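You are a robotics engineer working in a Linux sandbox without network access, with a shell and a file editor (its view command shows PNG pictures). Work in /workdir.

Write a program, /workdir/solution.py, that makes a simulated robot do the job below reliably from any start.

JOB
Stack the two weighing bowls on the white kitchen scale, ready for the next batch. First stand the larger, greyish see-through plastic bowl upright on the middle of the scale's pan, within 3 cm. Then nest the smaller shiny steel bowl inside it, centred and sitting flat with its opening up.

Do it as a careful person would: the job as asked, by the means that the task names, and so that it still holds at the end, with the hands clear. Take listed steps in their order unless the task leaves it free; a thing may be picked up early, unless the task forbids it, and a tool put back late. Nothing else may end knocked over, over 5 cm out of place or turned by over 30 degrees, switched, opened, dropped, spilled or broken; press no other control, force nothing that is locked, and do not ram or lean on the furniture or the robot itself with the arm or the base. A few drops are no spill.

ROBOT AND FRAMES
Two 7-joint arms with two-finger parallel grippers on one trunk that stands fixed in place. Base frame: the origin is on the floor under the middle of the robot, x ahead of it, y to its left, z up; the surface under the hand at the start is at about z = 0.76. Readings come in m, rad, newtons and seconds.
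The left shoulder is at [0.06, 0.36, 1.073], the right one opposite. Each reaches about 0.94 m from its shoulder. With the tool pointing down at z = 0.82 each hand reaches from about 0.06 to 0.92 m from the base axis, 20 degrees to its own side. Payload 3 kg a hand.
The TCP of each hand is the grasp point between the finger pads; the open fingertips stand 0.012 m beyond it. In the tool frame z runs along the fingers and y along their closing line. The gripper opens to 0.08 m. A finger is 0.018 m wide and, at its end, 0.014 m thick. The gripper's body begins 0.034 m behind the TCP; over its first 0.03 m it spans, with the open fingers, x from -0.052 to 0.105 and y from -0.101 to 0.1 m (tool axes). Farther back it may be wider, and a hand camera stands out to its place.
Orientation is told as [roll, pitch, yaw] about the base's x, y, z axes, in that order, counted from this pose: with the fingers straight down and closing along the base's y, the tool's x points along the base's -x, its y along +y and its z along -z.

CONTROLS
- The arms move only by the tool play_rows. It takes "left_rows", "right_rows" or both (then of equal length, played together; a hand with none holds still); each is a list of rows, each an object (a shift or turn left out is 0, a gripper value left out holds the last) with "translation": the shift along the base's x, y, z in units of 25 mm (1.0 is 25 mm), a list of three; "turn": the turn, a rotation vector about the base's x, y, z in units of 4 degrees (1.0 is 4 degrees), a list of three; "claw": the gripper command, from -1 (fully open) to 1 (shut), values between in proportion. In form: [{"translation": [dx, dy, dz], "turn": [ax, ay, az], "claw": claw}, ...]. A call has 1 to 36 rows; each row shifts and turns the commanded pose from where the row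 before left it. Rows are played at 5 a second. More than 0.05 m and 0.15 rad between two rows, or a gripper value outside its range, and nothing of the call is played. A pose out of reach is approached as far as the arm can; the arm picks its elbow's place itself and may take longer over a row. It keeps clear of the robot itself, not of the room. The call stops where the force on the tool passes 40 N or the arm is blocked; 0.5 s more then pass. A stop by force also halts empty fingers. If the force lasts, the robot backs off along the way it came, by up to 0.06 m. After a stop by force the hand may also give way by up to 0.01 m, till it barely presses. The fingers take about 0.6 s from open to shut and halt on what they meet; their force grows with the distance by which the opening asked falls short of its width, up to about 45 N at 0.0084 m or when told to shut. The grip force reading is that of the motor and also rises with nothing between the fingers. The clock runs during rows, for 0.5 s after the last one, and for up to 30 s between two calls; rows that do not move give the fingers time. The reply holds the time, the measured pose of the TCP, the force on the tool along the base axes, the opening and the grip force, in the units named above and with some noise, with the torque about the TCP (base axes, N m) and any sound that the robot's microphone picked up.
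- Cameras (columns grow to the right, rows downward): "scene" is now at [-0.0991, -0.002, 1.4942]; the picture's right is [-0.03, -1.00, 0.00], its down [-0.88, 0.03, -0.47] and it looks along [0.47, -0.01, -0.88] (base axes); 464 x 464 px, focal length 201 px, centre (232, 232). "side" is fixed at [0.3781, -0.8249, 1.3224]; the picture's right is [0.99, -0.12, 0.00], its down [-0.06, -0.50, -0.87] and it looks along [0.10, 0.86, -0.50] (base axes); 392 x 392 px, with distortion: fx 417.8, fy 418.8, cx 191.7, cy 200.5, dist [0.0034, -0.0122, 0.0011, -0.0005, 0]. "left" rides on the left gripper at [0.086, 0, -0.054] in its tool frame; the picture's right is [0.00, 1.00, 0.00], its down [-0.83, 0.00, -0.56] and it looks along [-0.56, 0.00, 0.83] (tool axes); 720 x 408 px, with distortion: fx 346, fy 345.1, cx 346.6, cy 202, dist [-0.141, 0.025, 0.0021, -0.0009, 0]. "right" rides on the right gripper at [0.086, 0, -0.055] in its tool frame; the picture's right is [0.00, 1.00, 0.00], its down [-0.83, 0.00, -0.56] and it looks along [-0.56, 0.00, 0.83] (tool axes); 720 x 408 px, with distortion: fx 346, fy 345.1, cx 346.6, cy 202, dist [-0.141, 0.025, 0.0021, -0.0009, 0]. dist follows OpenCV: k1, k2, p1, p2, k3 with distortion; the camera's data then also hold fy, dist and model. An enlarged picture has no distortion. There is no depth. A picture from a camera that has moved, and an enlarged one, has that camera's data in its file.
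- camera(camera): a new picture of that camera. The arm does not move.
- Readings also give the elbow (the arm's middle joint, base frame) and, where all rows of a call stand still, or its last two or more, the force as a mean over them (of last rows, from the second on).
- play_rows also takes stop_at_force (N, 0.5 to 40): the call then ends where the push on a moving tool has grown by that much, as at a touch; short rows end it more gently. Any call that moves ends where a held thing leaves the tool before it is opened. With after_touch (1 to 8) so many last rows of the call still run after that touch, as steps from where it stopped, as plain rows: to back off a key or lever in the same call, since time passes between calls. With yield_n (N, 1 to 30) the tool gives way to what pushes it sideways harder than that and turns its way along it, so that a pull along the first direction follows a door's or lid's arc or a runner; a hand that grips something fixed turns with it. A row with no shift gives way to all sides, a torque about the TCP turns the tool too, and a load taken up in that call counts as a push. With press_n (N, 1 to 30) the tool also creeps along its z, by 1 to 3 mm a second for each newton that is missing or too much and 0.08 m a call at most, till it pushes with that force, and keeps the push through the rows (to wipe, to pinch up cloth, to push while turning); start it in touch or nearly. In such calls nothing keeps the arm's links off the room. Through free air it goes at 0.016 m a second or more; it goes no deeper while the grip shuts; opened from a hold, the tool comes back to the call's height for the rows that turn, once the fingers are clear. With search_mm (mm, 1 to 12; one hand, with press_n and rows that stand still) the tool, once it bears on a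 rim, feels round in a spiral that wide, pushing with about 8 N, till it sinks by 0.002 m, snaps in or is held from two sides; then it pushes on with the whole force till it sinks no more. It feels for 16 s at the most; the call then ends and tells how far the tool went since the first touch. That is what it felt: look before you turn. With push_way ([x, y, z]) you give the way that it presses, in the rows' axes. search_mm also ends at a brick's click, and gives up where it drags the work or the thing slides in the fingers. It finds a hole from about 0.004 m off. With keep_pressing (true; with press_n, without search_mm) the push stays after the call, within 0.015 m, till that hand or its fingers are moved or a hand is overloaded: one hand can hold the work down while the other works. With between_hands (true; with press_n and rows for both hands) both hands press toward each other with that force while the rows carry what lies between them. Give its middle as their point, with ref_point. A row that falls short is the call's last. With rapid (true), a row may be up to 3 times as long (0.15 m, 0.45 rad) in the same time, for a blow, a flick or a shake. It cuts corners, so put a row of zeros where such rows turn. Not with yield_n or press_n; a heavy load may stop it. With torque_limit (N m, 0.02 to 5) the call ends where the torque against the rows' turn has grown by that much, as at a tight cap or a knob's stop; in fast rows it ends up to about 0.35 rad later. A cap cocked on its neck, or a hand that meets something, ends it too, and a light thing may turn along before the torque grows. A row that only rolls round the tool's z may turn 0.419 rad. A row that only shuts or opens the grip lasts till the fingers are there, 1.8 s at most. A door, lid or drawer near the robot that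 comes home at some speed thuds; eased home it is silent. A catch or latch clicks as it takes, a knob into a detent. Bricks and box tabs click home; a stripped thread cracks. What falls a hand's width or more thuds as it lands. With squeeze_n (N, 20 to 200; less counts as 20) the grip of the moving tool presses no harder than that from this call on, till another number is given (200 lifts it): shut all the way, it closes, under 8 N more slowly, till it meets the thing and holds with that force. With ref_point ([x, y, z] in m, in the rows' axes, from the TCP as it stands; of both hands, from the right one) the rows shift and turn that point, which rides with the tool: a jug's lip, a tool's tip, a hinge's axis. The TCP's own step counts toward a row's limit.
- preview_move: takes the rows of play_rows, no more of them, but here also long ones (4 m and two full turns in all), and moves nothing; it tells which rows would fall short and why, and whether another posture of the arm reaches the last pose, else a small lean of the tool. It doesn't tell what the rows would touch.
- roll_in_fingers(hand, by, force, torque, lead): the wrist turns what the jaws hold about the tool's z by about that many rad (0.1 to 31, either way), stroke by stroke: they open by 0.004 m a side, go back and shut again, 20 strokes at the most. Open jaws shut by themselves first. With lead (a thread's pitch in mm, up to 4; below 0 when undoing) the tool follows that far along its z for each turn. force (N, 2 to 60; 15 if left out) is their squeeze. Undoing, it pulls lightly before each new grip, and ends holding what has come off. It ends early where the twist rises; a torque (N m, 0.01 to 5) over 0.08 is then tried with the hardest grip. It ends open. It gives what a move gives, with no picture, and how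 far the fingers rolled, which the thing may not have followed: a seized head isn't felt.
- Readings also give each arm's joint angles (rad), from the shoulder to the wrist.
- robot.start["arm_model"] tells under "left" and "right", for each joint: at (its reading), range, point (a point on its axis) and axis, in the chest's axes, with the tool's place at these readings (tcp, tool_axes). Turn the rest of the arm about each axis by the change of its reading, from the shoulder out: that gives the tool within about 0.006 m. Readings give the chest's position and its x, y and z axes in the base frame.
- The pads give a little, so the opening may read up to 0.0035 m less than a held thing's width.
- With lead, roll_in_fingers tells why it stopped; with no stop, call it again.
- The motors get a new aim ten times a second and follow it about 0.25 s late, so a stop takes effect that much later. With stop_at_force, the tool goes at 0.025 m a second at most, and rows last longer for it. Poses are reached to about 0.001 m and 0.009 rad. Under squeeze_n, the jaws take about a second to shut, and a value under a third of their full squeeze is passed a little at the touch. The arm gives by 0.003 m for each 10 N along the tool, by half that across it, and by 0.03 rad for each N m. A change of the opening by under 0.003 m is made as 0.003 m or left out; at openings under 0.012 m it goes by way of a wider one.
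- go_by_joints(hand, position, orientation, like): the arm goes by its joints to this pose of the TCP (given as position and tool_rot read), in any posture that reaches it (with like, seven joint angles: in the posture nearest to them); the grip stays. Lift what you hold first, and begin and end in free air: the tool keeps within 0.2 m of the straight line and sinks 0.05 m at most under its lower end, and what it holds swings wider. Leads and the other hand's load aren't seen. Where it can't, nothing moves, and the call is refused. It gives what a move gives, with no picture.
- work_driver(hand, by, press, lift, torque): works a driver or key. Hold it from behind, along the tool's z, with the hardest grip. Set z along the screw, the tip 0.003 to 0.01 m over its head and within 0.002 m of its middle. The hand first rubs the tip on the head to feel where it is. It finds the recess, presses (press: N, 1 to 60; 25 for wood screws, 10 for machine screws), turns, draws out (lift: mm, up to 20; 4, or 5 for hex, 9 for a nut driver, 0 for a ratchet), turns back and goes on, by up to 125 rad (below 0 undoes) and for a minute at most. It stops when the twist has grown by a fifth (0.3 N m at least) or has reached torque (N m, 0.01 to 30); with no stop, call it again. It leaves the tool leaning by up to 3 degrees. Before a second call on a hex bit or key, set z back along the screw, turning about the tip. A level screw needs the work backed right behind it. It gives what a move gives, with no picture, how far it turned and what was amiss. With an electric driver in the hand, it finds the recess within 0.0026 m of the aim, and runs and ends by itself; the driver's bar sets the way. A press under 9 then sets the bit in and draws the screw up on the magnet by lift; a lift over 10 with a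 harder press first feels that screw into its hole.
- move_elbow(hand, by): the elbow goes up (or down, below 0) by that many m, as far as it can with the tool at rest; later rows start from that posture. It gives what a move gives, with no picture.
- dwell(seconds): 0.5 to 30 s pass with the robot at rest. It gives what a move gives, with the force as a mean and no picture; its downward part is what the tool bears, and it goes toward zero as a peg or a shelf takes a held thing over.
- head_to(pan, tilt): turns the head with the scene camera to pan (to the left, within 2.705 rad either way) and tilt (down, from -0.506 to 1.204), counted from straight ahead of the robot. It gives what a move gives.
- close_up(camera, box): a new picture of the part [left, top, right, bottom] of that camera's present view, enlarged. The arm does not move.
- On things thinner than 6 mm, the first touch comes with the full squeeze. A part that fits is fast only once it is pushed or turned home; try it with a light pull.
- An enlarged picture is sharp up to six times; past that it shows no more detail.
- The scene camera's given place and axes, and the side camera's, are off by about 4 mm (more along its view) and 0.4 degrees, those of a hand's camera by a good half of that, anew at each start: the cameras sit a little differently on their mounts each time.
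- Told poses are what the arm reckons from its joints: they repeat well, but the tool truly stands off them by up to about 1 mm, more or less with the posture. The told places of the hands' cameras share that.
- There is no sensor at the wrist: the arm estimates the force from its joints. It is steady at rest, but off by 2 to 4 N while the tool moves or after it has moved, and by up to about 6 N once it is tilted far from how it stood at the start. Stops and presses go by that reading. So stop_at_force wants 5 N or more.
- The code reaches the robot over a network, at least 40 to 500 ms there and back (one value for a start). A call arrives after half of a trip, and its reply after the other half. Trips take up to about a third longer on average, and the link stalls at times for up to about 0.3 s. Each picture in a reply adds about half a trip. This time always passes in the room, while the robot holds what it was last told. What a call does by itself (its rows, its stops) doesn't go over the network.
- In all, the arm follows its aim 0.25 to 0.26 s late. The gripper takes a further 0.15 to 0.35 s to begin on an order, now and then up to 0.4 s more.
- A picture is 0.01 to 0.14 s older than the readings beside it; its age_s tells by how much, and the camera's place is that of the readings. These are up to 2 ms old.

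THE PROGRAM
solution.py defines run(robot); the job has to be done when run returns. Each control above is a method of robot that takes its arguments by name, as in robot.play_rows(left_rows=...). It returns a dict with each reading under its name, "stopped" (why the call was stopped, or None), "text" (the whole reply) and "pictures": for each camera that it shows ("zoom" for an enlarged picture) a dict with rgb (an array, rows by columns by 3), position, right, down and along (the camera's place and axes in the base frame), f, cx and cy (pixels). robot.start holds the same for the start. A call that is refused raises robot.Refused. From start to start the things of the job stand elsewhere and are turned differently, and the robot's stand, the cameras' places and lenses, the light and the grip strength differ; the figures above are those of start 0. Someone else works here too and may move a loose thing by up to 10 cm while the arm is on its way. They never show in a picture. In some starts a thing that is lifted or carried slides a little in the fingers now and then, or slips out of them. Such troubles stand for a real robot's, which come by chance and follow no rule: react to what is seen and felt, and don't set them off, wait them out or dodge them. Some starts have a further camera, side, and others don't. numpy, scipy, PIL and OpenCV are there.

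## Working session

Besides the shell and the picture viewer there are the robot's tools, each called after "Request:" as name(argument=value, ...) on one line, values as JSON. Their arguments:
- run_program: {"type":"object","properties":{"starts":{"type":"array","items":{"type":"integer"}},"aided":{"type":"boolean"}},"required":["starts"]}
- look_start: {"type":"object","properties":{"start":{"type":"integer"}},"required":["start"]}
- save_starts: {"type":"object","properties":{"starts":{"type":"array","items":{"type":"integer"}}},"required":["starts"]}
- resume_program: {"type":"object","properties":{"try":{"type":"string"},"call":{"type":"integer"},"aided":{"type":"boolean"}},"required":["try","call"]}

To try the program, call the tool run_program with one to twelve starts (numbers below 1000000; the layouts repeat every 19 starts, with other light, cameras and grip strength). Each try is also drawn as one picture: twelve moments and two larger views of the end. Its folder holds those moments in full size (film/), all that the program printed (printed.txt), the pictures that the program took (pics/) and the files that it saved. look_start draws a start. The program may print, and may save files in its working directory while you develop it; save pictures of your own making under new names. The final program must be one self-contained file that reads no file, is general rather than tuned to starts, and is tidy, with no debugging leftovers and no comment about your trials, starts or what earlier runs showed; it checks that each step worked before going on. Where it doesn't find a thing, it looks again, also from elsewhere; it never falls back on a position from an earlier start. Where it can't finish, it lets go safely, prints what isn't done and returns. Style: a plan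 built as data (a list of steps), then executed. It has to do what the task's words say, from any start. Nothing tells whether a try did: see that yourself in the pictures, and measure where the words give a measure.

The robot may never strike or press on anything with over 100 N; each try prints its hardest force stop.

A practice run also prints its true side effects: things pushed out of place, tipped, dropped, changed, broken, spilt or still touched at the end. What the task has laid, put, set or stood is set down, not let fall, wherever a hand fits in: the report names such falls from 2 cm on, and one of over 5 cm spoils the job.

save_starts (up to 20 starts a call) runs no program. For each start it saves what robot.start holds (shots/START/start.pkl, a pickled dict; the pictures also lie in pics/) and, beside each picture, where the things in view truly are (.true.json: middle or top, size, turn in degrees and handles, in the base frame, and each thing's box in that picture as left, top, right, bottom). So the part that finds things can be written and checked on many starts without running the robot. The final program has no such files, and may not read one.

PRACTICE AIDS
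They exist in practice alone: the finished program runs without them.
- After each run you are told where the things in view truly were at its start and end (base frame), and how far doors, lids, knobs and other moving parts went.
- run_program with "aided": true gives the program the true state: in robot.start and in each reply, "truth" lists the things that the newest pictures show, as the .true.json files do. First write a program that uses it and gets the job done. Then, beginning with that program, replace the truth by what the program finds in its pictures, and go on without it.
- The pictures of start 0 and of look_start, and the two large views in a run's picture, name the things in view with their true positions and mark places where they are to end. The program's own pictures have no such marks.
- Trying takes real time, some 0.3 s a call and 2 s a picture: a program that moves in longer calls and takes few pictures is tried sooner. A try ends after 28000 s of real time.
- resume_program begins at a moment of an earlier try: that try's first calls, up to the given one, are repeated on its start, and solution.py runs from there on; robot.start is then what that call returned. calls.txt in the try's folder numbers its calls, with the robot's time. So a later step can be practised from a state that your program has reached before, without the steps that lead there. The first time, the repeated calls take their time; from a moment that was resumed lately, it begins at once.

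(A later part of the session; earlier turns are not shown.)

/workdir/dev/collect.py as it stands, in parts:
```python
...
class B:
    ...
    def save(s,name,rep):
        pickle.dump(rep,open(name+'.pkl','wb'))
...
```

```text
truly, at the start (base frame, m): plastic bowl middle [0.386, -0.055, 0.79], turned -173.0 degrees; kitchen scale pan top [0.668, -0.2, 0.778], turned -90.0 degrees; steel bowl middle [0.374, 0.373, 0.785], turned 17.0 degrees; punch lever middle [0.687, 0.3, 0.799], turned to -0.0 degrees (shut 0.0, open 22.0); punch pins middle [0.681, 0.3, 0.795], slid to -0.0 (shut 0.0, open 0.008); folded label card middle [0.55, 0.34, 0.765], its own corners [[0.54, 0.378, 0.774], [0.545, 0.301, 0.774], [0.541, 0.3, 0.761], [0.536, 0.378, 0.761]], 62% lying open; sachet offcut middle [0.629, 0.272, 0.761], its own corners [[0.605, 0.279, 0.761], [0.615, 0.251, 0.761], [0.653, 0.264, 0.761], [0.642, 0.292, 0.761]], 100% lying open; label card middle [0.55, 0.205, 0.761], its own corners [[0.533, 0.248, 0.76], [0.517, 0.172, 0.76], [0.567, 0.161, 0.76], [0.584, 0.237, 0.76]], 100% lying open; stapler arm middle [0.671, 0.43, 0.8], turned to -0.0 degrees (shut 0.0, open 4.0); label card middle [0.625, 0.185, 0.761], its own corners [[0.586, 0.211, 0.761], [0.616, 0.139, 0.76], [0.664, 0.158, 0.76], [0.635, 0.231, 0.761]], 100% lying open; hole punch middle [0.69, 0.3, 0.77], turned -90.0 degrees; kitchen scale tare button middle [0.564, -0.255, 0.779], slid to -0.0 (shut 0.0, open 0.002); staple magazine middle [0.671, 0.43, 0.785], turned to -0.0 degrees (shut 0.0, open 7.0); folded label card middle [0.551, 0.448, 0.765], its own corners [[0.538, 0.485, 0.774], [0.549, 0.408, 0.774], [0.545, 0.407, 0.762], [0.534, 0.485, 0.762]], 61% lying open; stapler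 middle [0.67, 0.43, 0.775], turned 180.0 degrees; label card middle [0.55, 0.105, 0.761], its own corners [[0.515, 0.136, 0.76], [0.534, 0.061, 0.76], [0.585, 0.073, 0.76], [0.566, 0.149, 0.76]], 100% lying open
truly, at the end (base frame, m): plastic bowl middle [0.666, -0.203, 0.808], turned 166.0 degrees; kitchen scale pan top [0.668, -0.2, 0.778], turned -90.0 degrees; steel bowl middle [0.669, -0.201, 0.81], turned -3.0 degrees; sachet strip middle [0.555, 0.682, 0.761], its own corners [[0.557, 0.803, 0.761], [0.527, 0.8, 0.761], [0.552, 0.561, 0.762], [0.582, 0.565, 0.761]], 100% lying open; sachet strip middle [0.576, 0.633, 0.764], its own corners [[0.607, 0.749, 0.761], [0.578, 0.753, 0.764], [0.544, 0.516, 0.761], [0.574, 0.512, 0.761]], 100% lying open; sachet strip middle [0.59, 0.651, 0.763], its own corners [[0.567, 0.77, 0.762], [0.538, 0.76, 0.763], [0.611, 0.533, 0.762], [0.64, 0.541, 0.762]], 100% lying open; sachet strip middle [0.611, 0.672, 0.761], its own corners [[0.681, 0.771, 0.761], [0.654, 0.785, 0.761], [0.542, 0.573, 0.761], [0.568, 0.559, 0.761]], 100% lying open; folded label card middle [0.551, 0.448, 0.765], its own corners [[0.538, 0.485, 0.774], [0.549, 0.408, 0.774], [0.545, 0.407, 0.762], [0.534, 0.485, 0.762]], 61% lying open; sachet strip middle [0.622, 0.622, 0.762], its own corners [[0.714, 0.701, 0.762], [0.691, 0.721, 0.762], [0.531, 0.543, 0.761], [0.553, 0.523, 0.761]], 100% lying open; sachet strip middle [0.624, 0.676, 0.763], its own corners [[0.549, 0.77, 0.762], [0.528, 0.749, 0.762], [0.7, 0.582, 0.762], [0.721, 0.604, 0.761]], 100% lying open; sachet strip middle [0.629, 0.641, 0.761], its own corners [[0.579, 0.751, 0.761], [0.553, 0.735, 0.761], [0.68, 0.531, 0.762], [0.706, 0.547, 0.762]], 100% lying open; sachet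 strip middle [0.638, 0.613, 0.765], its own corners [[0.58, 0.719, 0.767], [0.556, 0.701, 0.765], [0.696, 0.507, 0.761], [0.72, 0.525, 0.761]], 100% lying open; sachet strip middle [0.623, 0.703, 0.763], its own corners [[0.708, 0.788, 0.761], [0.685, 0.807, 0.761], [0.538, 0.618, 0.761], [0.561, 0.599, 0.763]], 100% lying open; sachet strip middle [0.64, 0.694, 0.762], its own corners [[0.634, 0.814, 0.762], [0.604, 0.809, 0.762], [0.646, 0.573, 0.761], [0.675, 0.578, 0.763]], 100% lying open; sachet strip middle [0.652, 0.636, 0.763], its own corners [[0.7, 0.746, 0.762], [0.671, 0.755, 0.762], [0.605, 0.525, 0.761], [0.634, 0.517, 0.761]], 100% lying open; flat pouch middle [0.59, 0.845, 0.76], its own corners [[0.53, 0.872, 0.76], [0.53, 0.817, 0.76], [0.65, 0.817, 0.76], [0.65, 0.872, 0.76]], 100% lying open
truly, parts that move: punch lever turns from 0 (shut) to 22 (open) degrees: -0 at the start, -0 to -0 on the way, -0 at the end; punch pins slides from 0 (shut) to 8 (open) mm: -0 at the start, -0 to -0 on the way, -0 at the end; stapler arm turns from 0 (shut) to 4 (open) degrees: -0 at the start, -0 to -0 on the way, -0 at the end; kitchen scale tare button slides from 0 (shut) to 2 (open) mm: -0 at the start, -0 to -0 on the way, -0 at the end; staple magazine turns from 0 (shut) to 7 (open) degrees: -0 at the start, -0 to -0 on the way, -0 at the end
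Step: find the scale and both bowls.
Step: stand the plastic bowl on the middle of the pan.
Setback: the plastic bowl has been moved.
Step: find the scale and both bowls.
Step: stand the plastic bowl on the middle of the pan.
Step: nest the steel bowl in the plastic bowl, centred and flat.
Done: the plastic bowl stands 3 mm from the pan's middle, the steel bowl 4 mm from its centre.

start 1012: the program ran to its end; ended at 92 s after 53 calls; force stops 0; side effects: none; picture: runs/013_start1012/film.png
truly, at the start (base frame, m): plastic bowl middle [0.335, -0.12, 0.79], turned 100.0 degrees; kitchen scale pan top [0.668, -0.3, 0.778], turned -90.0 degrees; steel bowl middle [0.412, 0.24, 0.785], turned 45.0 degrees; kitchen scale tare button middle [0.564, -0.355, 0.779], slid to -0.0 (shut 0.0, open 0.002); label card middle [0.55, 0.105, 0.761], its own corners [[0.533, 0.148, 0.76], [0.517, 0.072, 0.76], [0.567, 0.061, 0.76], [0.584, 0.137, 0.76]], 100% lying open; label card middle [0.55, 0.005, 0.761], its own corners [[0.515, 0.036, 0.76], [0.534, -0.039, 0.76], [0.585, -0.027, 0.76], [0.566, 0.049, 0.76]], 100% lying open; label card middle [0.625, 0.085, 0.761], its own corners [[0.586, 0.111, 0.761], [0.615, 0.039, 0.76], [0.664, 0.058, 0.76], [0.635, 0.131, 0.761]], 100% lying open; folded label card middle [0.55, 0.24, 0.765], its own corners [[0.54, 0.278, 0.774], [0.545, 0.201, 0.774], [0.541, 0.2, 0.761], [0.536, 0.278, 0.761]], 62% lying open; marker pen middle [0.56, -0.17, 0.769], turned -172.0 degrees; sachet offcut middle [0.629, 0.172, 0.761], its own corners [[0.605, 0.179, 0.761], [0.615, 0.151, 0.761], [0.653, 0.164, 0.761], [0.642, 0.192, 0.761]], 100% lying open; punch lever middle [0.687, 0.2, 0.799], turned to -0.0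 degrees (shut 0.0, open 22.0); punch pins middle [0.681, 0.2, 0.795], slid to -0.0 (shut 0.0, open 0.008); kitchen scale middle [0.65, -0.3, 0.769], turned -90.0 degrees; label card middle [0.63, -0.01, 0.762], its own corners [[0.608, 0.031, 0.76], [0.6, -0.046, 0.76], [0.652, -0.052, 0.76], [0.66, 0.026, 0.76]], 100% lying open; hole punch middle [0.69, 0.2, 0.77], turned -90.0 degrees; label card middle [0.555, -0.088, 0.762], its own corners [[0.544, -0.043, 0.76], [0.517, -0.116, 0.76], [0.566, -0.134, 0.76], [0.593, -0.061, 0.76]], 100% lying open
truly, at the end (base frame, m): plastic bowl middle [0.665, -0.301, 0.808], turned 80.0 degrees; kitchen scale pan top [0.668, -0.3, 0.778], turned -90.0 degrees; steel bowl middle [0.667, -0.299, 0.81], turned 29.0 degrees; sachet strip middle [0.555, 0.582, 0.761], its own corners [[0.557, 0.703, 0.761], [0.527, 0.7, 0.761], [0.552, 0.461, 0.762], [0.582, 0.465, 0.761]], 100% lying open; sachet strip middle [0.575, 0.533, 0.764], its own corners [[0.607, 0.649, 0.761], [0.577, 0.653, 0.764], [0.544, 0.416, 0.761], [0.574, 0.412, 0.761]], 100% lying open; sachet strip middle [0.59, 0.551, 0.763], its own corners [[0.567, 0.67, 0.762], [0.538, 0.66, 0.763], [0.611, 0.433, 0.762], [0.64, 0.441, 0.762]], 100% lying open; sachet strip middle [0.611, 0.572, 0.761], its own corners [[0.681, 0.671, 0.761], [0.654, 0.685, 0.761], [0.542, 0.473, 0.761], [0.568, 0.459, 0.761]], 100% lying open; sachet strip middle [0.623, 0.603, 0.763], its own corners [[0.708, 0.688, 0.761], [0.685, 0.707, 0.761], [0.538, 0.518, 0.761], [0.561, 0.499, 0.763]], 100% lying open; flat pouch middle [0.59, 0.745, 0.76], its own corners [[0.53, 0.772, 0.76], [0.53, 0.717, 0.76], [0.65, 0.717, 0.76], [0.65, 0.772, 0.76]], 100% lying open; sachet strip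 middle [0.624, 0.576, 0.763], its own corners [[0.549, 0.67, 0.762], [0.528, 0.649, 0.762], [0.7, 0.482, 0.762], [0.72, 0.504, 0.761]], 100% lying open; sachet strip middle [0.622, 0.522, 0.762], its own corners [[0.713, 0.601, 0.762], [0.691, 0.621, 0.762], [0.531, 0.443, 0.761], [0.553, 0.423, 0.761]], 100% lying open; sachet strip middle [0.64, 0.594, 0.762], its own corners [[0.634, 0.714, 0.762], [0.604, 0.709, 0.762], [0.646, 0.473, 0.761], [0.675, 0.478, 0.763]], 100% lying open; sachet strip middle [0.629, 0.541, 0.761], its own corners [[0.579, 0.651, 0.761], [0.553, 0.635, 0.761], [0.68, 0.431, 0.762], [0.706, 0.447, 0.762]], 100% lying open; sachet strip middle [0.638, 0.513, 0.765], its own corners [[0.58, 0.619, 0.767], [0.556, 0.601, 0.765], [0.696, 0.407, 0.761], [0.72, 0.425, 0.761]], 100% lying open; sachet strip middle [0.652, 0.536, 0.763], its own corners [[0.7, 0.646, 0.762], [0.671, 0.655, 0.762], [0.605, 0.425, 0.761], [0.634, 0.417, 0.761]], 100% lying open; flat pouch middle [0.59, 0.815, 0.76], its own corners [[0.528, 0.838, 0.76], [0.532, 0.783, 0.76], [0.652, 0.792, 0.76], [0.648, 0.847, 0.76]], 100% lying open
truly, parts that move: kitchen scale tare button slides from 0 (shut) to 2 (open) mm: -0 at the start, -0 to -0 on the way, -0 at the end; punch lever turns from 0 (shut) to 22 (open) degrees: -0 at the start, -0 to -0 on the way, -0 at the end; punch pins slides from 0 (shut) to 8 (open) mm: -0 at the start, -0 to -0 on the way, -0 at the end; stapler arm turns from 0 (shut) to 4 (open) degrees: -0 at the start, -0 to -0 on the way, -0 at the end; staple magazine turns from 0 (shut) to 7 (open) degrees: -0 at the start, -0 to -0 on the way, -0 at the end
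Step: find the scale and both bowls.
Step: stand the plastic bowl on the middle of the pan.
Step: nest the steel bowl in the plastic bowl, centred and flat.
Done: the plastic bowl stands 3 mm from the pan's middle, the steel bowl 3 mm from its centre.

start 1013: the program ran to its end; ended at 104 s after 68 calls; force stops 0; side effects: none; picture: runs/013_start1013/film.png
truly, at the start (base frame, m): plastic bowl middle [0.336, -0.178, 0.79], turned 3.0 degrees; kitchen scale pan top [0.668, -0.25, 0.778], turned -90.0 degrees; steel bowl middle [0.359, 0.287, 0.785], turned -41.0 degrees; kitchen scale tare button middle [0.564, -0.305, 0.779], slid to -0.0 (shut 0.0, open 0.002); punch lever middle [0.687, 0.25, 0.799], turned to -0.0 degrees (shut 0.0, open 22.0); spice jar middle [0.81, 0.258, 1.38], turned -90.0 degrees; punch pins middle [0.681, 0.25, 0.795], slid to -0.0 (shut 0.0, open 0.008); spice jar middle [0.81, 0.321, 1.38], turned -90.0 degrees; hole punch middle [0.69, 0.25, 0.77], turned -90.0 degrees; sachet offcut middle [0.629, 0.222, 0.761], its own corners [[0.605, 0.229, 0.761], [0.615, 0.201, 0.761], [0.652, 0.214, 0.761], [0.642, 0.243, 0.761]], 100% lying open; label card middle [0.625, 0.135, 0.761], its own corners [[0.586, 0.161, 0.761], [0.615, 0.089, 0.76], [0.664, 0.109, 0.76], [0.634, 0.181, 0.761]], 100% lying open; stapler arm middle [0.671, 0.38, 0.8], turned to -0.0 degrees (shut 0.0, open 4.0); kitchen scale middle [0.65, -0.25, 0.769], turned -90.0 degrees; glass storage jar middle [0.841, 0.13, 1.412], turned -90.0 degrees; label card middle [0.55, 0.155, 0.761], its own corners [[0.533, 0.198, 0.76], [0.516, 0.122, 0.76], [0.567, 0.111, 0.76], [0.584, 0.188, 0.76]], 100% lying open; spice jar middle [0.81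, 0.384, 1.38], turned -90.0 degrees
truly, at the end (base frame, m): plastic bowl middle [0.665, -0.25, 0.808], turned -18.0 degrees; kitchen scale pan top [0.668, -0.25, 0.778], turned -90.0 degrees; steel bowl middle [0.667, -0.247, 0.81], turned -54.0 degrees; sachet strip middle [0.555, 0.632, 0.761], its own corners [[0.557, 0.753, 0.761], [0.527, 0.75, 0.761], [0.552, 0.512, 0.762], [0.582, 0.515, 0.761]], 100% lying open; sachet strip middle [0.575, 0.583, 0.764], its own corners [[0.607, 0.699, 0.761], [0.577, 0.704, 0.764], [0.544, 0.467, 0.761], [0.574, 0.462, 0.761]], 100% lying open; sachet strip middle [0.589, 0.601, 0.763], its own corners [[0.567, 0.72, 0.762], [0.538, 0.711, 0.763], [0.611, 0.483, 0.762], [0.64, 0.492, 0.762]], 100% lying open; sachet strip middle [0.611, 0.622, 0.761], its own corners [[0.68, 0.721, 0.761], [0.654, 0.735, 0.761], [0.541, 0.523, 0.761], [0.568, 0.509, 0.761]], 100% lying open; sachet strip middle [0.624, 0.626, 0.763], its own corners [[0.548, 0.72, 0.762], [0.527, 0.699, 0.762], [0.699, 0.532, 0.762], [0.72, 0.554, 0.761]], 100% lying open; sachet strip middle [0.623, 0.653, 0.763], its own corners [[0.708, 0.739, 0.761], [0.684, 0.757, 0.761], [0.537, 0.568, 0.761], [0.561, 0.549, 0.763]], 100% lying open; sachet strip middle [0.622, 0.572, 0.762], its own corners [[0.713, 0.651, 0.762], [0.691, 0.671, 0.762], [0.531, 0.493, 0.761], [0.553, 0.473, 0.761]], 100% lying open; sachet strip middle [0.629, 0.591, 0.761], its own corners [[0.578, 0.701, 0.761], [0.553, 0.685, 0.761], [0.68, 0.482, 0.762], [0.705, 0.498, 0.762]], 100% lying open; sachet strip middle [0.637, 0.563, 0.765], its own corners [[0.58, 0.669, 0.767], [0.556, 0.651, 0.765], [0.696, 0.457, 0.761], [0.72, 0.475, 0.761]], 100% lying open; sachet strip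 middle [0.639, 0.644, 0.762], its own corners [[0.633, 0.765, 0.762], [0.604, 0.759, 0.762], [0.645, 0.524, 0.761], [0.675, 0.529, 0.763]], 100% lying open; sachet strip middle [0.652, 0.586, 0.763], its own corners [[0.699, 0.696, 0.762], [0.671, 0.705, 0.762], [0.605, 0.475, 0.761], [0.634, 0.467, 0.761]], 100% lying open; flat pouch middle [0.59, 0.795, 0.76], its own corners [[0.53, 0.823, 0.76], [0.53, 0.768, 0.76], [0.65, 0.767, 0.76], [0.65, 0.822, 0.76]], 100% lying open; folded label card middle [0.551, 0.398, 0.765], its own corners [[0.538, 0.435, 0.774], [0.549, 0.358, 0.774], [0.545, 0.358, 0.762], [0.534, 0.435, 0.762]], 61% lying open
truly, parts that move: kitchen scale tare button slides from 0 (shut) to 2 (open) mm: -0 at the start, -0 to -0 on the way, -0 at the end; punch lever turns from 0 (shut) to 22 (open) degrees: -0 at the start, -0 to -0 on the way, -0 at the end; punch pins slides from 0 (shut) to 8 (open) mm: -0 at the start, -0 to -0 on the way, -0 at the end; stapler arm turns from 0 (shut) to 4 (open) degrees: -0 at the start, -0 to -0 on the way, -0 at the end
Step: find the scale and both bowls.
Step: stand the plastic bowl on the middle of the pan.
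Step: nest the steel bowl in the plastic bowl, centred and flat.
Setback: the steel bowl slipped out of the fingers.
Step: find the scale and both bowls.
Step: nest the steel bowl in the plastic bowl, centred and flat.
Done: the plastic bowl stands 1 mm from the pan's middle, the steel bowl 4 mm from its centre.

start 1014: the program ran to its end; ended at 112 s after 61 calls; force stops 0; side effects: none; picture: runs/013_start1014/film.png
truly, at the start (base frame, m): plastic bowl middle [0.438, -0.061, 0.79], turned 77.0 degrees; kitchen scale pan top [0.768, -0.35, 0.778], turned -90.0 degrees; steel bowl middle [0.436, 0.201, 0.785], turned 72.0 degrees; kitchen scale tare button middle [0.664, -0.405, 0.779], slid to -0.0 (shut 0.0, open 0.002); punch lever middle [0.787, 0.15, 0.799], turned to -0.0 degrees (shut 0.0, open 22.0); punch pins middle [0.781, 0.15, 0.795], slid to -0.0 (shut 0.0, open 0.008); folded label card middle [0.65, 0.19, 0.765], its own corners [[0.64, 0.228, 0.774], [0.645, 0.151, 0.774], [0.641, 0.15, 0.761], [0.636, 0.228, 0.761]], 62% lying open; stapler arm middle [0.771, 0.28, 0.8], turned to -0.0 degrees (shut 0.0, open 4.0); sachet offcut middle [0.729, 0.121, 0.761], its own corners [[0.705, 0.129, 0.761], [0.715, 0.101, 0.761], [0.753, 0.114, 0.761], [0.742, 0.142, 0.761]], 100% lying open; marker pen middle [0.66, -0.22, 0.769], turned -172.0 degrees; staple magazine middle [0.771, 0.28, 0.785], turned to -0.0 degrees (shut 0.0, open 7.0); label card middle [0.65, 0.055, 0.761], its own corners [[0.633, 0.098, 0.76], [0.616, 0.022, 0.76], [0.667, 0.011, 0.76], [0.684, 0.087, 0.76]], 100% lying open; hole punch middle [0.79, 0.15, 0.77], turned -90.0 degrees; kitchen scale middle [0.75, -0.35, 0.769], turned -90.0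 degrees; folded label card middle [0.651, 0.298, 0.765], its own corners [[0.638, 0.335, 0.774], [0.649, 0.258, 0.774], [0.645, 0.257, 0.762], [0.634, 0.334, 0.762]], 61% lying open; label card middle [0.725, 0.035, 0.761], its own corners [[0.686, 0.061, 0.761], [0.715, -0.011, 0.76], [0.764, 0.008, 0.76], [0.735, 0.081, 0.761]], 100% lying open
truly, at the end (base frame, m): plastic bowl middle [0.764, -0.355, 0.808], turned 57.0 degrees; kitchen scale pan top [0.768, -0.35, 0.778], turned -90.0 degrees; steel bowl middle [0.767, -0.353, 0.81], turned 52.0 degrees; sachet strip middle [0.655, 0.532, 0.761], its own corners [[0.657, 0.653, 0.761], [0.627, 0.65, 0.761], [0.652, 0.411, 0.762], [0.682, 0.414, 0.761]], 100% lying open; flat pouch middle [0.69, 0.695, 0.76], its own corners [[0.63, 0.722, 0.76], [0.63, 0.667, 0.76], [0.75, 0.667, 0.76], [0.75, 0.722, 0.76]], 100% lying open; sachet strip middle [0.675, 0.483, 0.764], its own corners [[0.707, 0.599, 0.761], [0.677, 0.603, 0.764], [0.644, 0.366, 0.761], [0.674, 0.362, 0.761]], 100% lying open; sachet strip middle [0.689, 0.501, 0.763], its own corners [[0.667, 0.62, 0.762], [0.638, 0.61, 0.763], [0.711, 0.383, 0.762], [0.74, 0.391, 0.762]], 100% lying open; kitchen scale tare button middle [0.664, -0.405, 0.779], slid to -0.0 (shut 0.0, open 0.002); flat pouch middle [0.69, 0.765, 0.76], its own corners [[0.628, 0.788, 0.76], [0.632, 0.733, 0.76], [0.752, 0.742, 0.76], [0.748, 0.796, 0.76]], 100% lying open; sachet strip middle [0.711, 0.522, 0.761], its own corners [[0.781, 0.62, 0.761], [0.754, 0.635, 0.761], [0.642, 0.423, 0.761], [0.668, 0.409, 0.761]], 100% lying open
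truly, parts that move: kitchen scale tare button slides from 0 (shut) to 2 (open) mm: -0 at the start, -0 to -0 on the way, -0 at the end; punch lever turns from 0 (shut) to 22 (open) degrees: -0 at the start, -0 to -0 on the way, -0 at the end; punch pins slides from 0 (shut) to 8 (open) mm: -0 at the start, -0 to -0 on the way, -0 at the end; stapler arm turns from 0 (shut) to 4 (open) degrees: -0 at the start, -0 to -0 on the way, -0 at the end; staple magazine turns from 0 (shut) to 7 (open) degrees: -0 at the start, -0 to -0 on the way, -0 at the end
Step: find the scale and both bowls.
Step: stand the plastic bowl on the middle of the pan.
Setback: the plastic bowl has been moved.
Step: find the scale and both bowls.
Step: stand the plastic bowl on the middle of the pan.
Step: nest the steel bowl in the plastic bowl, centred and flat.
Done: the plastic bowl stands 6 mm from the pan's middle, the steel bowl 5 mm from its centre.

start 1015: the program ran to its end; ended at 144 s after 72 calls; force stops 0; side effects: none; picture: runs/013_start1015/film.png
truly, at the start (base frame, m): plastic bowl middle [0.409, 0.005, 0.79], turned -57.0 degrees; kitchen scale pan top [0.718, -0.3, 0.778], turned -90.0 degrees; steel bowl middle [0.352, 0.336, 0.785], turned 9.0 degrees; marker pen middle [0.61, -0.17, 0.769], turned -172.0 degrees; label card middle [0.605, -0.088, 0.762], its own corners [[0.594, -0.043, 0.76], [0.567, -0.116, 0.76], [0.616, -0.134, 0.76], [0.643, -0.061, 0.76]], 100% lying open; label card middle [0.682, -0.105, 0.761], its own corners [[0.649, -0.072, 0.76], [0.664, -0.148, 0.76], [0.715, -0.139, 0.76], [0.7, -0.062, 0.76]], 100% lying open; label card middle [0.6, 0.005, 0.761], its own corners [[0.565, 0.036, 0.76], [0.584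, -0.039, 0.76], [0.635, -0.027, 0.76], [0.616, 0.049, 0.76]], 100% lying open; kitchen scale tare button middle [0.614, -0.355, 0.779], slid to -0.0 (shut 0.0, open 0.002); kitchen scale middle [0.7, -0.3, 0.769], turned -90.0 degrees; folded label card middle [0.6, 0.24, 0.765], its own corners [[0.59, 0.278, 0.774], [0.595, 0.201, 0.774], [0.591, 0.2, 0.761], [0.586, 0.278, 0.761]], 62% lying open; label card middle [0.68, -0.01, 0.762], its own corners [[0.658, 0.031, 0.76], [0.65, -0.046, 0.76], [0.702, -0.052, 0.76], [0.71, 0.026, 0.76]], 100% lying open; folded label card middle [0.601, 0.348, 0.765], its own corners [[0.588, 0.385, 0.774], [0.599, 0.308, 0.774], [0.595, 0.307, 0.762], [0.584, 0.384, 0.762]], 61% lying open; stapler arm middle [0.721, 0.33, 0.8], turned to -0.0 degrees (shut 0.0, open 4.0); staple magazine middle [0.721, 0.33, 0.785], turned to -0.0 degrees (shut 0.0, open 7.0); punch lever middle [0.737, 0.2, 0.799], turned to -0.0 degrees (shut 0.0, open 22.0); punch pins middle [0.731, 0.2, 0.795], slid to -0.0 (shut 0.0, open 0.008)
truly, at the end (base frame, m): plastic bowl middle [0.713, -0.302, 0.808], turned -75.0 degrees; kitchen scale pan top [0.718, -0.3, 0.778], turned -90.0 degrees; steel bowl middle [0.714, -0.3, 0.81], turned -18.0 degrees; sachet strip middle [0.605, 0.582, 0.761], its own corners [[0.607, 0.703, 0.761], [0.577, 0.7, 0.761], [0.602, 0.461, 0.762], [0.632, 0.464, 0.761]], 100% lying open; sachet strip middle [0.625, 0.533, 0.764], its own corners [[0.657, 0.649, 0.761], [0.627, 0.653, 0.764], [0.594, 0.416, 0.761], [0.624, 0.412, 0.761]], 100% lying open; sachet strip middle [0.64, 0.551, 0.763], its own corners [[0.617, 0.67, 0.762], [0.588, 0.66, 0.763], [0.661, 0.433, 0.762], [0.69, 0.441, 0.762]], 100% lying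 open; sachet strip middle [0.661, 0.572, 0.761], its own corners [[0.731, 0.671, 0.761], [0.704, 0.685, 0.761], [0.592, 0.473, 0.761], [0.618, 0.459, 0.761]], 100% lying open; flat pouch middle [0.64, 0.745, 0.76], its own corners [[0.58, 0.772, 0.76], [0.58, 0.717, 0.76], [0.7, 0.717, 0.76], [0.7, 0.772, 0.76]], 100% lying open; sachet strip middle [0.673, 0.603, 0.763], its own corners [[0.758, 0.688, 0.761], [0.735, 0.707, 0.761], [0.588, 0.518, 0.761], [0.611, 0.499, 0.763]], 100% lying open; sachet strip middle [0.674, 0.576, 0.763], its own corners [[0.599, 0.67, 0.762], [0.578, 0.649, 0.762], [0.75, 0.482, 0.762], [0.77, 0.504, 0.761]], 100% lying open; sachet strip middle [0.672, 0.522, 0.762], its own corners [[0.763, 0.601, 0.762], [0.741, 0.621, 0.762], [0.581, 0.443, 0.761], [0.603, 0.423, 0.761]], 100% lying open; sachet strip middle [0.679, 0.541, 0.761], its own corners [[0.629, 0.651, 0.761], [0.603, 0.635, 0.761], [0.73, 0.431, 0.762], [0.756, 0.447, 0.762]], 100% lying open; sachet strip middle [0.69, 0.594, 0.762], its own corners [[0.684, 0.714, 0.762], [0.654, 0.709, 0.762], [0.696, 0.473, 0.761], [0.725, 0.478, 0.763]], 100% lying open; sachet strip middle [0.688, 0.513, 0.765], its own corners [[0.63, 0.618, 0.767], [0.606, 0.601, 0.765], [0.746, 0.407, 0.761], [0.77, 0.425, 0.761]], 100% lying open; flat pouch middle [0.64, 0.815, 0.76], its own corners [[0.578, 0.838, 0.76], [0.582, 0.783, 0.76], [0.702, 0.792, 0.76], [0.698, 0.847, 0.76]], 100% lying open; sachet strip middle [0.702, 0.536, 0.763], its own corners [[0.75, 0.646, 0.762], [0.721, 0.654, 0.762], [0.655, 0.425, 0.761], [0.684, 0.417, 0.761]], 100% lying open
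truly, parts that move: kitchen scale tare button slides from 0 (shut) to 2 (open) mm: -0 at the start, -0 to -0 on the way, -0 at the end; stapler arm turns from 0 (shut) to 4 (open) degrees: -0 at the start, -0 to -0 on the way, -0 at the end; staple magazine turns from 0 (shut) to 7 (open) degrees: -0 at the start, -0 to -0 on the way, -0 at the end; punch lever turns from 0 (shut) to 22 (open) degrees: -0 at the start, -0 to -0 on the way, -0 at the end; punch pins slides from 0 (shut) to 8 (open) mm: -0 at the start, -0 to -0 on the way, -0 at the end
Step: find the scale and both bowls.
Step: stand the plastic bowl on the middle of the pan.
Step: nest the steel bowl in the plastic bowl, centred and flat.
Setback: the steel bowl has slid too far in the fingers.
Step: find the scale and both bowls.
Step: nest the steel bowl in the plastic bowl, centred and flat.
Done: the plastic bowl stands 3 mm from the pan's middle, the steel bowl 2 mm from its centre.

start 1016: the program ran to its end; ended at 100 s after 53 calls; force stops 0; side effects: none; picture: runs/013_start1016/film.png
truly, at the start (base frame, m): plastic bowl middle [0.322, 0.089, 0.79], turned 104.0 degrees; kitchen scale pan top [0.668, -0.2, 0.778], turned -90.0 degrees; steel bowl middle [0.32, 0.27, 0.785], turned -9.0 degrees; marker pen middle [0.56, -0.07, 0.769], turned -172.0 degrees; folded label card middle [0.55, 0.34, 0.765], its own corners [[0.539, 0.379, 0.774], [0.545, 0.301, 0.774], [0.541, 0.301, 0.761], [0.536, 0.378, 0.761]], 62% lying open; folded label card middle [0.551, 0.448, 0.765], its own corners [[0.538, 0.485, 0.774], [0.549, 0.408, 0.774], [0.545, 0.408, 0.762], [0.534, 0.485, 0.762]], 61% lying open; label card middle [0.555, 0.012, 0.762], its own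 corners [[0.544, 0.057, 0.76], [0.517, -0.016, 0.76], [0.566, -0.033, 0.76], [0.593, 0.04, 0.76]], 100% lying open; kitchen scale tare button middle [0.564, -0.255, 0.779], slid to -0.0 (shut 0.0, open 0.002); stapler arm middle [0.671, 0.43, 0.8], turned to -0.0 degrees (shut 0.0, open 4.0); kitchen scale middle [0.65, -0.2, 0.769], turned -90.0 degrees; label card middle [0.632, -0.005, 0.761], its own corners [[0.599, 0.028, 0.76], [0.614, -0.048, 0.76], [0.665, -0.038, 0.76], [0.65, 0.038, 0.76]], 100% lying open; punch lever middle [0.687, 0.3, 0.799], turned to -0.0 degrees (shut 0.0, open 22.0); punch pins middle [0.681, 0.3, 0.795], slid to -0.0 (shut 0.0, open 0.008); staple magazine middle [0.671, 0.43, 0.785], turned to -0.0 degrees (shut 0.0, open 7.0); sachet offcut middle [0.629, 0.272, 0.761], its own corners [[0.605, 0.279, 0.761], [0.615, 0.251, 0.761], [0.652, 0.264, 0.761], [0.642, 0.293, 0.761]], 100% lying open; label card middle [0.55, 0.205, 0.761], its own corners [[0.533, 0.248, 0.76], [0.516, 0.172, 0.76], [0.567, 0.161, 0.76], [0.584, 0.238, 0.76]], 100% lying open
truly, at the end (base frame, m): plastic bowl middle [0.663, -0.201, 0.808], turned 83.0 degrees; kitchen scale pan top [0.668, -0.2, 0.778], turned -90.0 degrees; steel bowl middle [0.666, -0.199, 0.81], turned -28.0 degrees; sachet strip middle [0.555, 0.682, 0.761], its own corners [[0.557, 0.803, 0.761], [0.527, 0.8, 0.761], [0.552, 0.562, 0.762], [0.582, 0.565, 0.761]], 100% lying open; sachet strip middle [0.575, 0.633, 0.764], its own corners [[0.607, 0.749, 0.761], [0.577, 0.754, 0.764], [0.544, 0.517, 0.761], [0.574, 0.512, 0.761]], 100% lying open; sachet strip middle [0.589, 0.651, 0.763], its own corners [[0.567, 0.77, 0.762], [0.538, 0.761, 0.763], [0.611, 0.533, 0.762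], [0.64, 0.542, 0.762]], 100% lying open; sachet strip middle [0.611, 0.672, 0.761], its own corners [[0.68, 0.771, 0.761], [0.654, 0.785, 0.761], [0.541, 0.573, 0.761], [0.568, 0.559, 0.761]], 100% lying open; folded label card middle [0.551, 0.448, 0.765], its own corners [[0.538, 0.485, 0.774], [0.549, 0.408, 0.774], [0.545, 0.408, 0.762], [0.534, 0.485, 0.762]], 61% lying open; sachet strip middle [0.622, 0.622, 0.762], its own corners [[0.713, 0.701, 0.762], [0.691, 0.721, 0.762], [0.531, 0.543, 0.761], [0.553, 0.523, 0.761]], 100% lying open; sachet strip middle [0.624, 0.676, 0.763], its own corners [[0.548, 0.77, 0.762], [0.527, 0.749, 0.762], [0.699, 0.582, 0.762], [0.72, 0.604, 0.761]], 100% lying open; sachet strip middle [0.629, 0.641, 0.761], its own corners [[0.578, 0.751, 0.761], [0.553, 0.735, 0.761], [0.68, 0.532, 0.762], [0.705, 0.548, 0.762]], 100% lying open; sachet strip middle [0.637, 0.613, 0.765], its own corners [[0.58, 0.719, 0.767], [0.556, 0.701, 0.765], [0.696, 0.507, 0.761], [0.72, 0.525, 0.761]], 100% lying open; sachet strip middle [0.623, 0.703, 0.763], its own corners [[0.708, 0.789, 0.761], [0.684, 0.807, 0.761], [0.537, 0.618, 0.761], [0.561, 0.599, 0.763]], 100% lying open; sachet strip middle [0.639, 0.694, 0.762], its own corners [[0.633, 0.815, 0.762], [0.604, 0.809, 0.762], [0.645, 0.574, 0.761], [0.675, 0.579, 0.763]], 100% lying open; sachet strip middle [0.652, 0.636, 0.763], its own corners [[0.699, 0.746, 0.762], [0.671, 0.755, 0.762], [0.605, 0.525, 0.761], [0.634, 0.517, 0.761]], 100% lying open; flat pouch middle [0.59, 0.845, 0.76], its own corners [[0.53, 0.873, 0.76], [0.53, 0.818, 0.76], [0.65, 0.817, 0.76], [0.65, 0.872, 0.76]], 100% lying open
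truly, parts that move: kitchen scale tare button slides from 0 (shut) to 2 (open) mm: -0 at the start, -0 to -0 on the way, -0 at the end; stapler arm turns from 0 (shut) to 4 (open) degrees: -0 at the start, -0 to -0 on the way, -0 at the end; punch lever turns from 0 (shut) to 22 (open) degrees: -0 at the start, -0 to -0 on the way, -0 at the end; punch pins slides from 0 (shut) to 8 (open) mm: -0 at the start, -0 to -0 on the way, -0 at the end; staple magazine turns from 0 (shut) to 7 (open) degrees: -0 at the start, -0 to -0 on the way, -0 at the end
Step: find the scale and both bowls.
Step: stand the plastic bowl on the middle of the pan.
Step: nest the steel bowl in the plastic bowl, centred and flat.
Done: the plastic bowl stands 3 mm from the pan's middle, the steel bowl 3 mm from its centre.
```

View /workdir/runs/013_start1008/film.png

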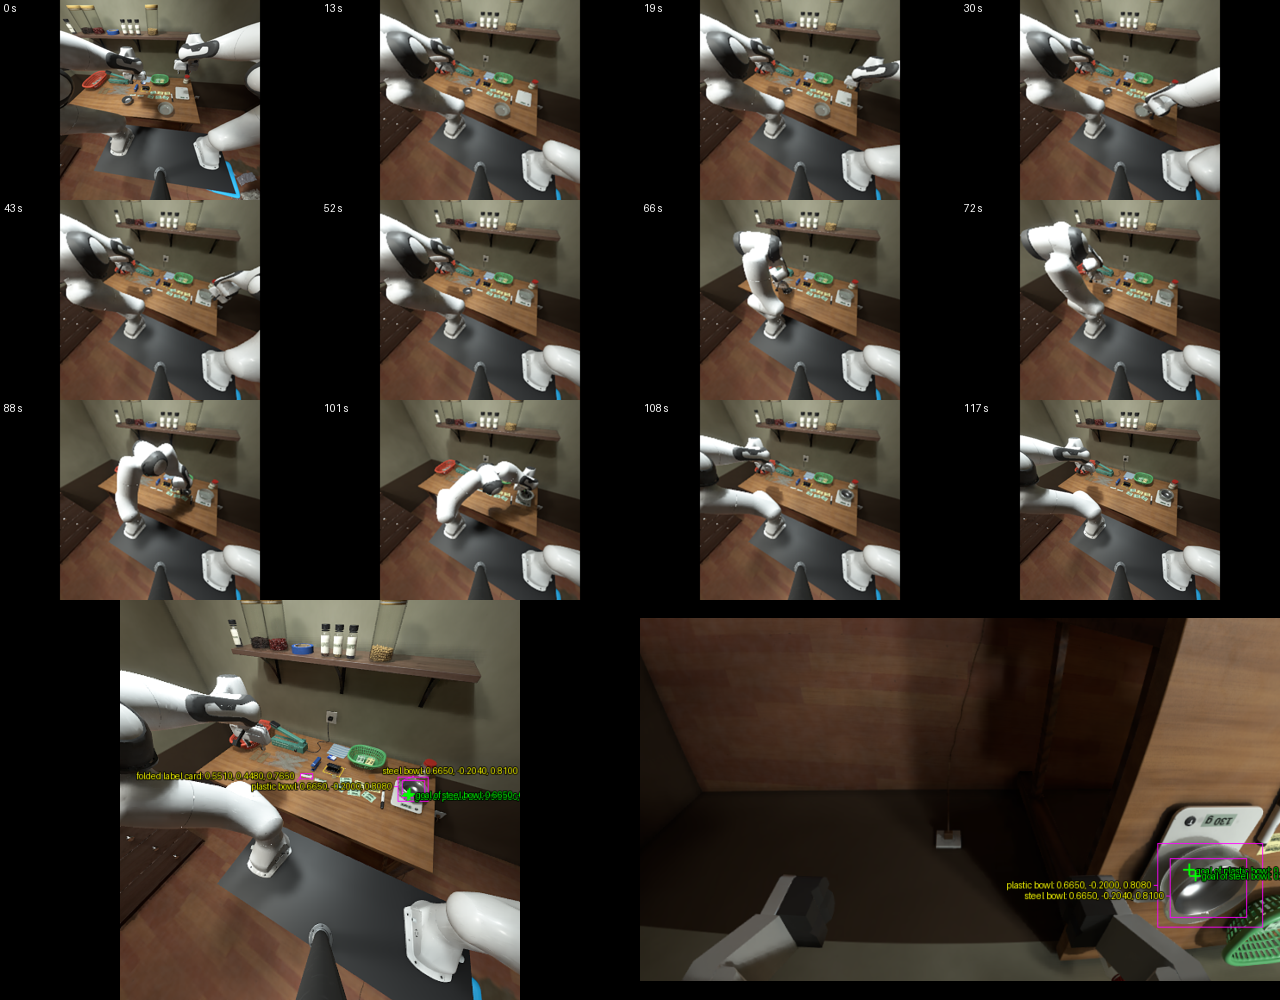

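```bash
cd /workdir && for s in 1008 1013; do echo == $s; ls runs/013_start$s runs/013_start$s/pics | tr '\n' ' '; echo; sed -n '25,60p' runs/013_start$s/calls.txt | cut -c1-220; done
```

```text
== 1008
runs/013_start1008: calls.txt film film.png pics printed.txt solution.py  runs/013_start1008/pics: 000_left.json 000_left.png 000_right.json 000_right.png 000_scene.json 000_scene.png 000_side.json 000_side.png 005_zoom.json 005_zoom.png 008_zoom.json 008_zoom.png 010_right.json 010_right.png 015_right.json 015_right.png 018_right.json 018_right.png 023_right.json 023_right.png 025_right.json 025_right.png 028_right.json 028_right.png 030_right.json 030_right.png 036_right.json 036_right.png 042_left.json 042_left.png 044_left.json 044_left.png 049_left.json 049_left.png 057_left.json 057_left.png 062_left.json 062_left.png 064_left.json 064_left.png 069_left.json 069_left.png 072_left.json 072_left.png 074_left.json 074_left.png 077_left.json 077_left.png 079_left.json 079_left.png 087_right.json 087_right.png 
25 42.6 s play_rows
26 43.7 s play_rows
27 44.9 s play_rows
28 46.5 s play_rows
29 46.5 s camera
30 51.7 s play_rows
31 51.8 s preview_move
32 51.8 s preview_move
33 53.3 s play_rows
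34 53.4 s camera
35 55.9 s play_rows
36 55.9 s camera
37 59.5 s play_rows
38 60.7 s play_rows
39 61.9 s play_rows
40 61.9 s camera
41 63.9 s dwell
42 66.3 s play_rows
43 67.4 s play_rows
44 68.6 s play_rows
45 69.8 s play_rows
46 71.1 s play_rows
47 71.2 s camera
48 72.5 s preview_move
49 72.5 s preview_move
50 73.9 s play_rows
51 74.0 s camera
52 76.5 s play_rows
53 76.5 s camera
54 80.1 s play_rows
55 81.2 s play_rows
56 82.4 s play_rows
57 82.4 s camera
58 88.1 s play_rows
59 88.2 s camera
60 92.4 s play_rows
== 1013
runs/013_start1013: calls.txt film film.png pics printed.txt solution.py  runs/013_start1013/pics: 000_left.json 000_left.png 000_right.json 000_right.png 000_scene.json 000_scene.png 000_side.json 000_side.png 005_zoom.json 005_zoom.png 008_zoom.json 008_zoom.png 010_right.json 010_right.png 015_right.json 015_right.png 017_right.json 017_right.png 022_right.json 022_right.png 025_right.json 025_right.png 027_right.json 027_right.png 030_right.json 030_right.png 036_right.json 036_right.png 041_right.json 041_right.png 043_right.json 043_right.png 048_right.json 048_right.png 054_right.json 054_right.png 059_right.json 059_right.png 061_right.json 061_right.png 066_right.json 066_right.png 069_right.json 069_right.png 071_right.json 071_right.png 074_right.json 074_right.png 076_right.json 076_right.png 082_right.json 082_right.png 
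25 41.3 s play_rows
26 42.6 s play_rows
27 43.8 s play_rows
28 45.2 s play_rows
29 45.2 s camera
30 47.1 s preview_move
31 47.2 s preview_move
32 50.3 s play_rows
33 50.4 s camera
34 53.1 s play_rows
35 53.1 s camera
36 56.7 s play_rows
37 57.9 s play_rows
38 59.0 s play_rows
39 59.1 s camera
40 62.3 s play_rows
41 63.7 s play_rows
42 65.0 s play_rows
43 66.9 s play_rows
44 67.0 s camera
45 68.5 s preview_move
46 68.6 s preview_move
47 70.2 s play_rows
48 70.2 s camera
49 72.5 s play_rows
50 72.6 s camera
51 76.3 s play_rows
52 77.6 s play_rows
53 78.8 s play_rows
54 78.9 s camera
55 82.8 s play_rows
56 82.9 s camera
57 87.0 s play_rows
58 87.1 s camera
59 90.2 s play_rows
60 90.3 s camera
```

```bash
cd /workdir && python3 - <<'E'
from PIL import Image, ImageDraw
items=[('1008','044_left'),('1008','049_left'),('1008','057_left'),('1013','043_right'),('1013','048_right'),('1013','054_right')]
W,H=540,306
s=Image.new('RGB',(W*3,H*2))
for i,(a,b) in enumerate(items):
    im=Image.open(f'runs/013_start{a}/pics/{b}.png').convert('RGB').resize((W,H))
    ImageDraw.Draw(im).text((4,4),a+' '+b,fill='yellow')
    s.paste(im,(i%3*W,i//3*H))
s.save('/tmp/setbacks.png')
E
```

```text
(no output)
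```

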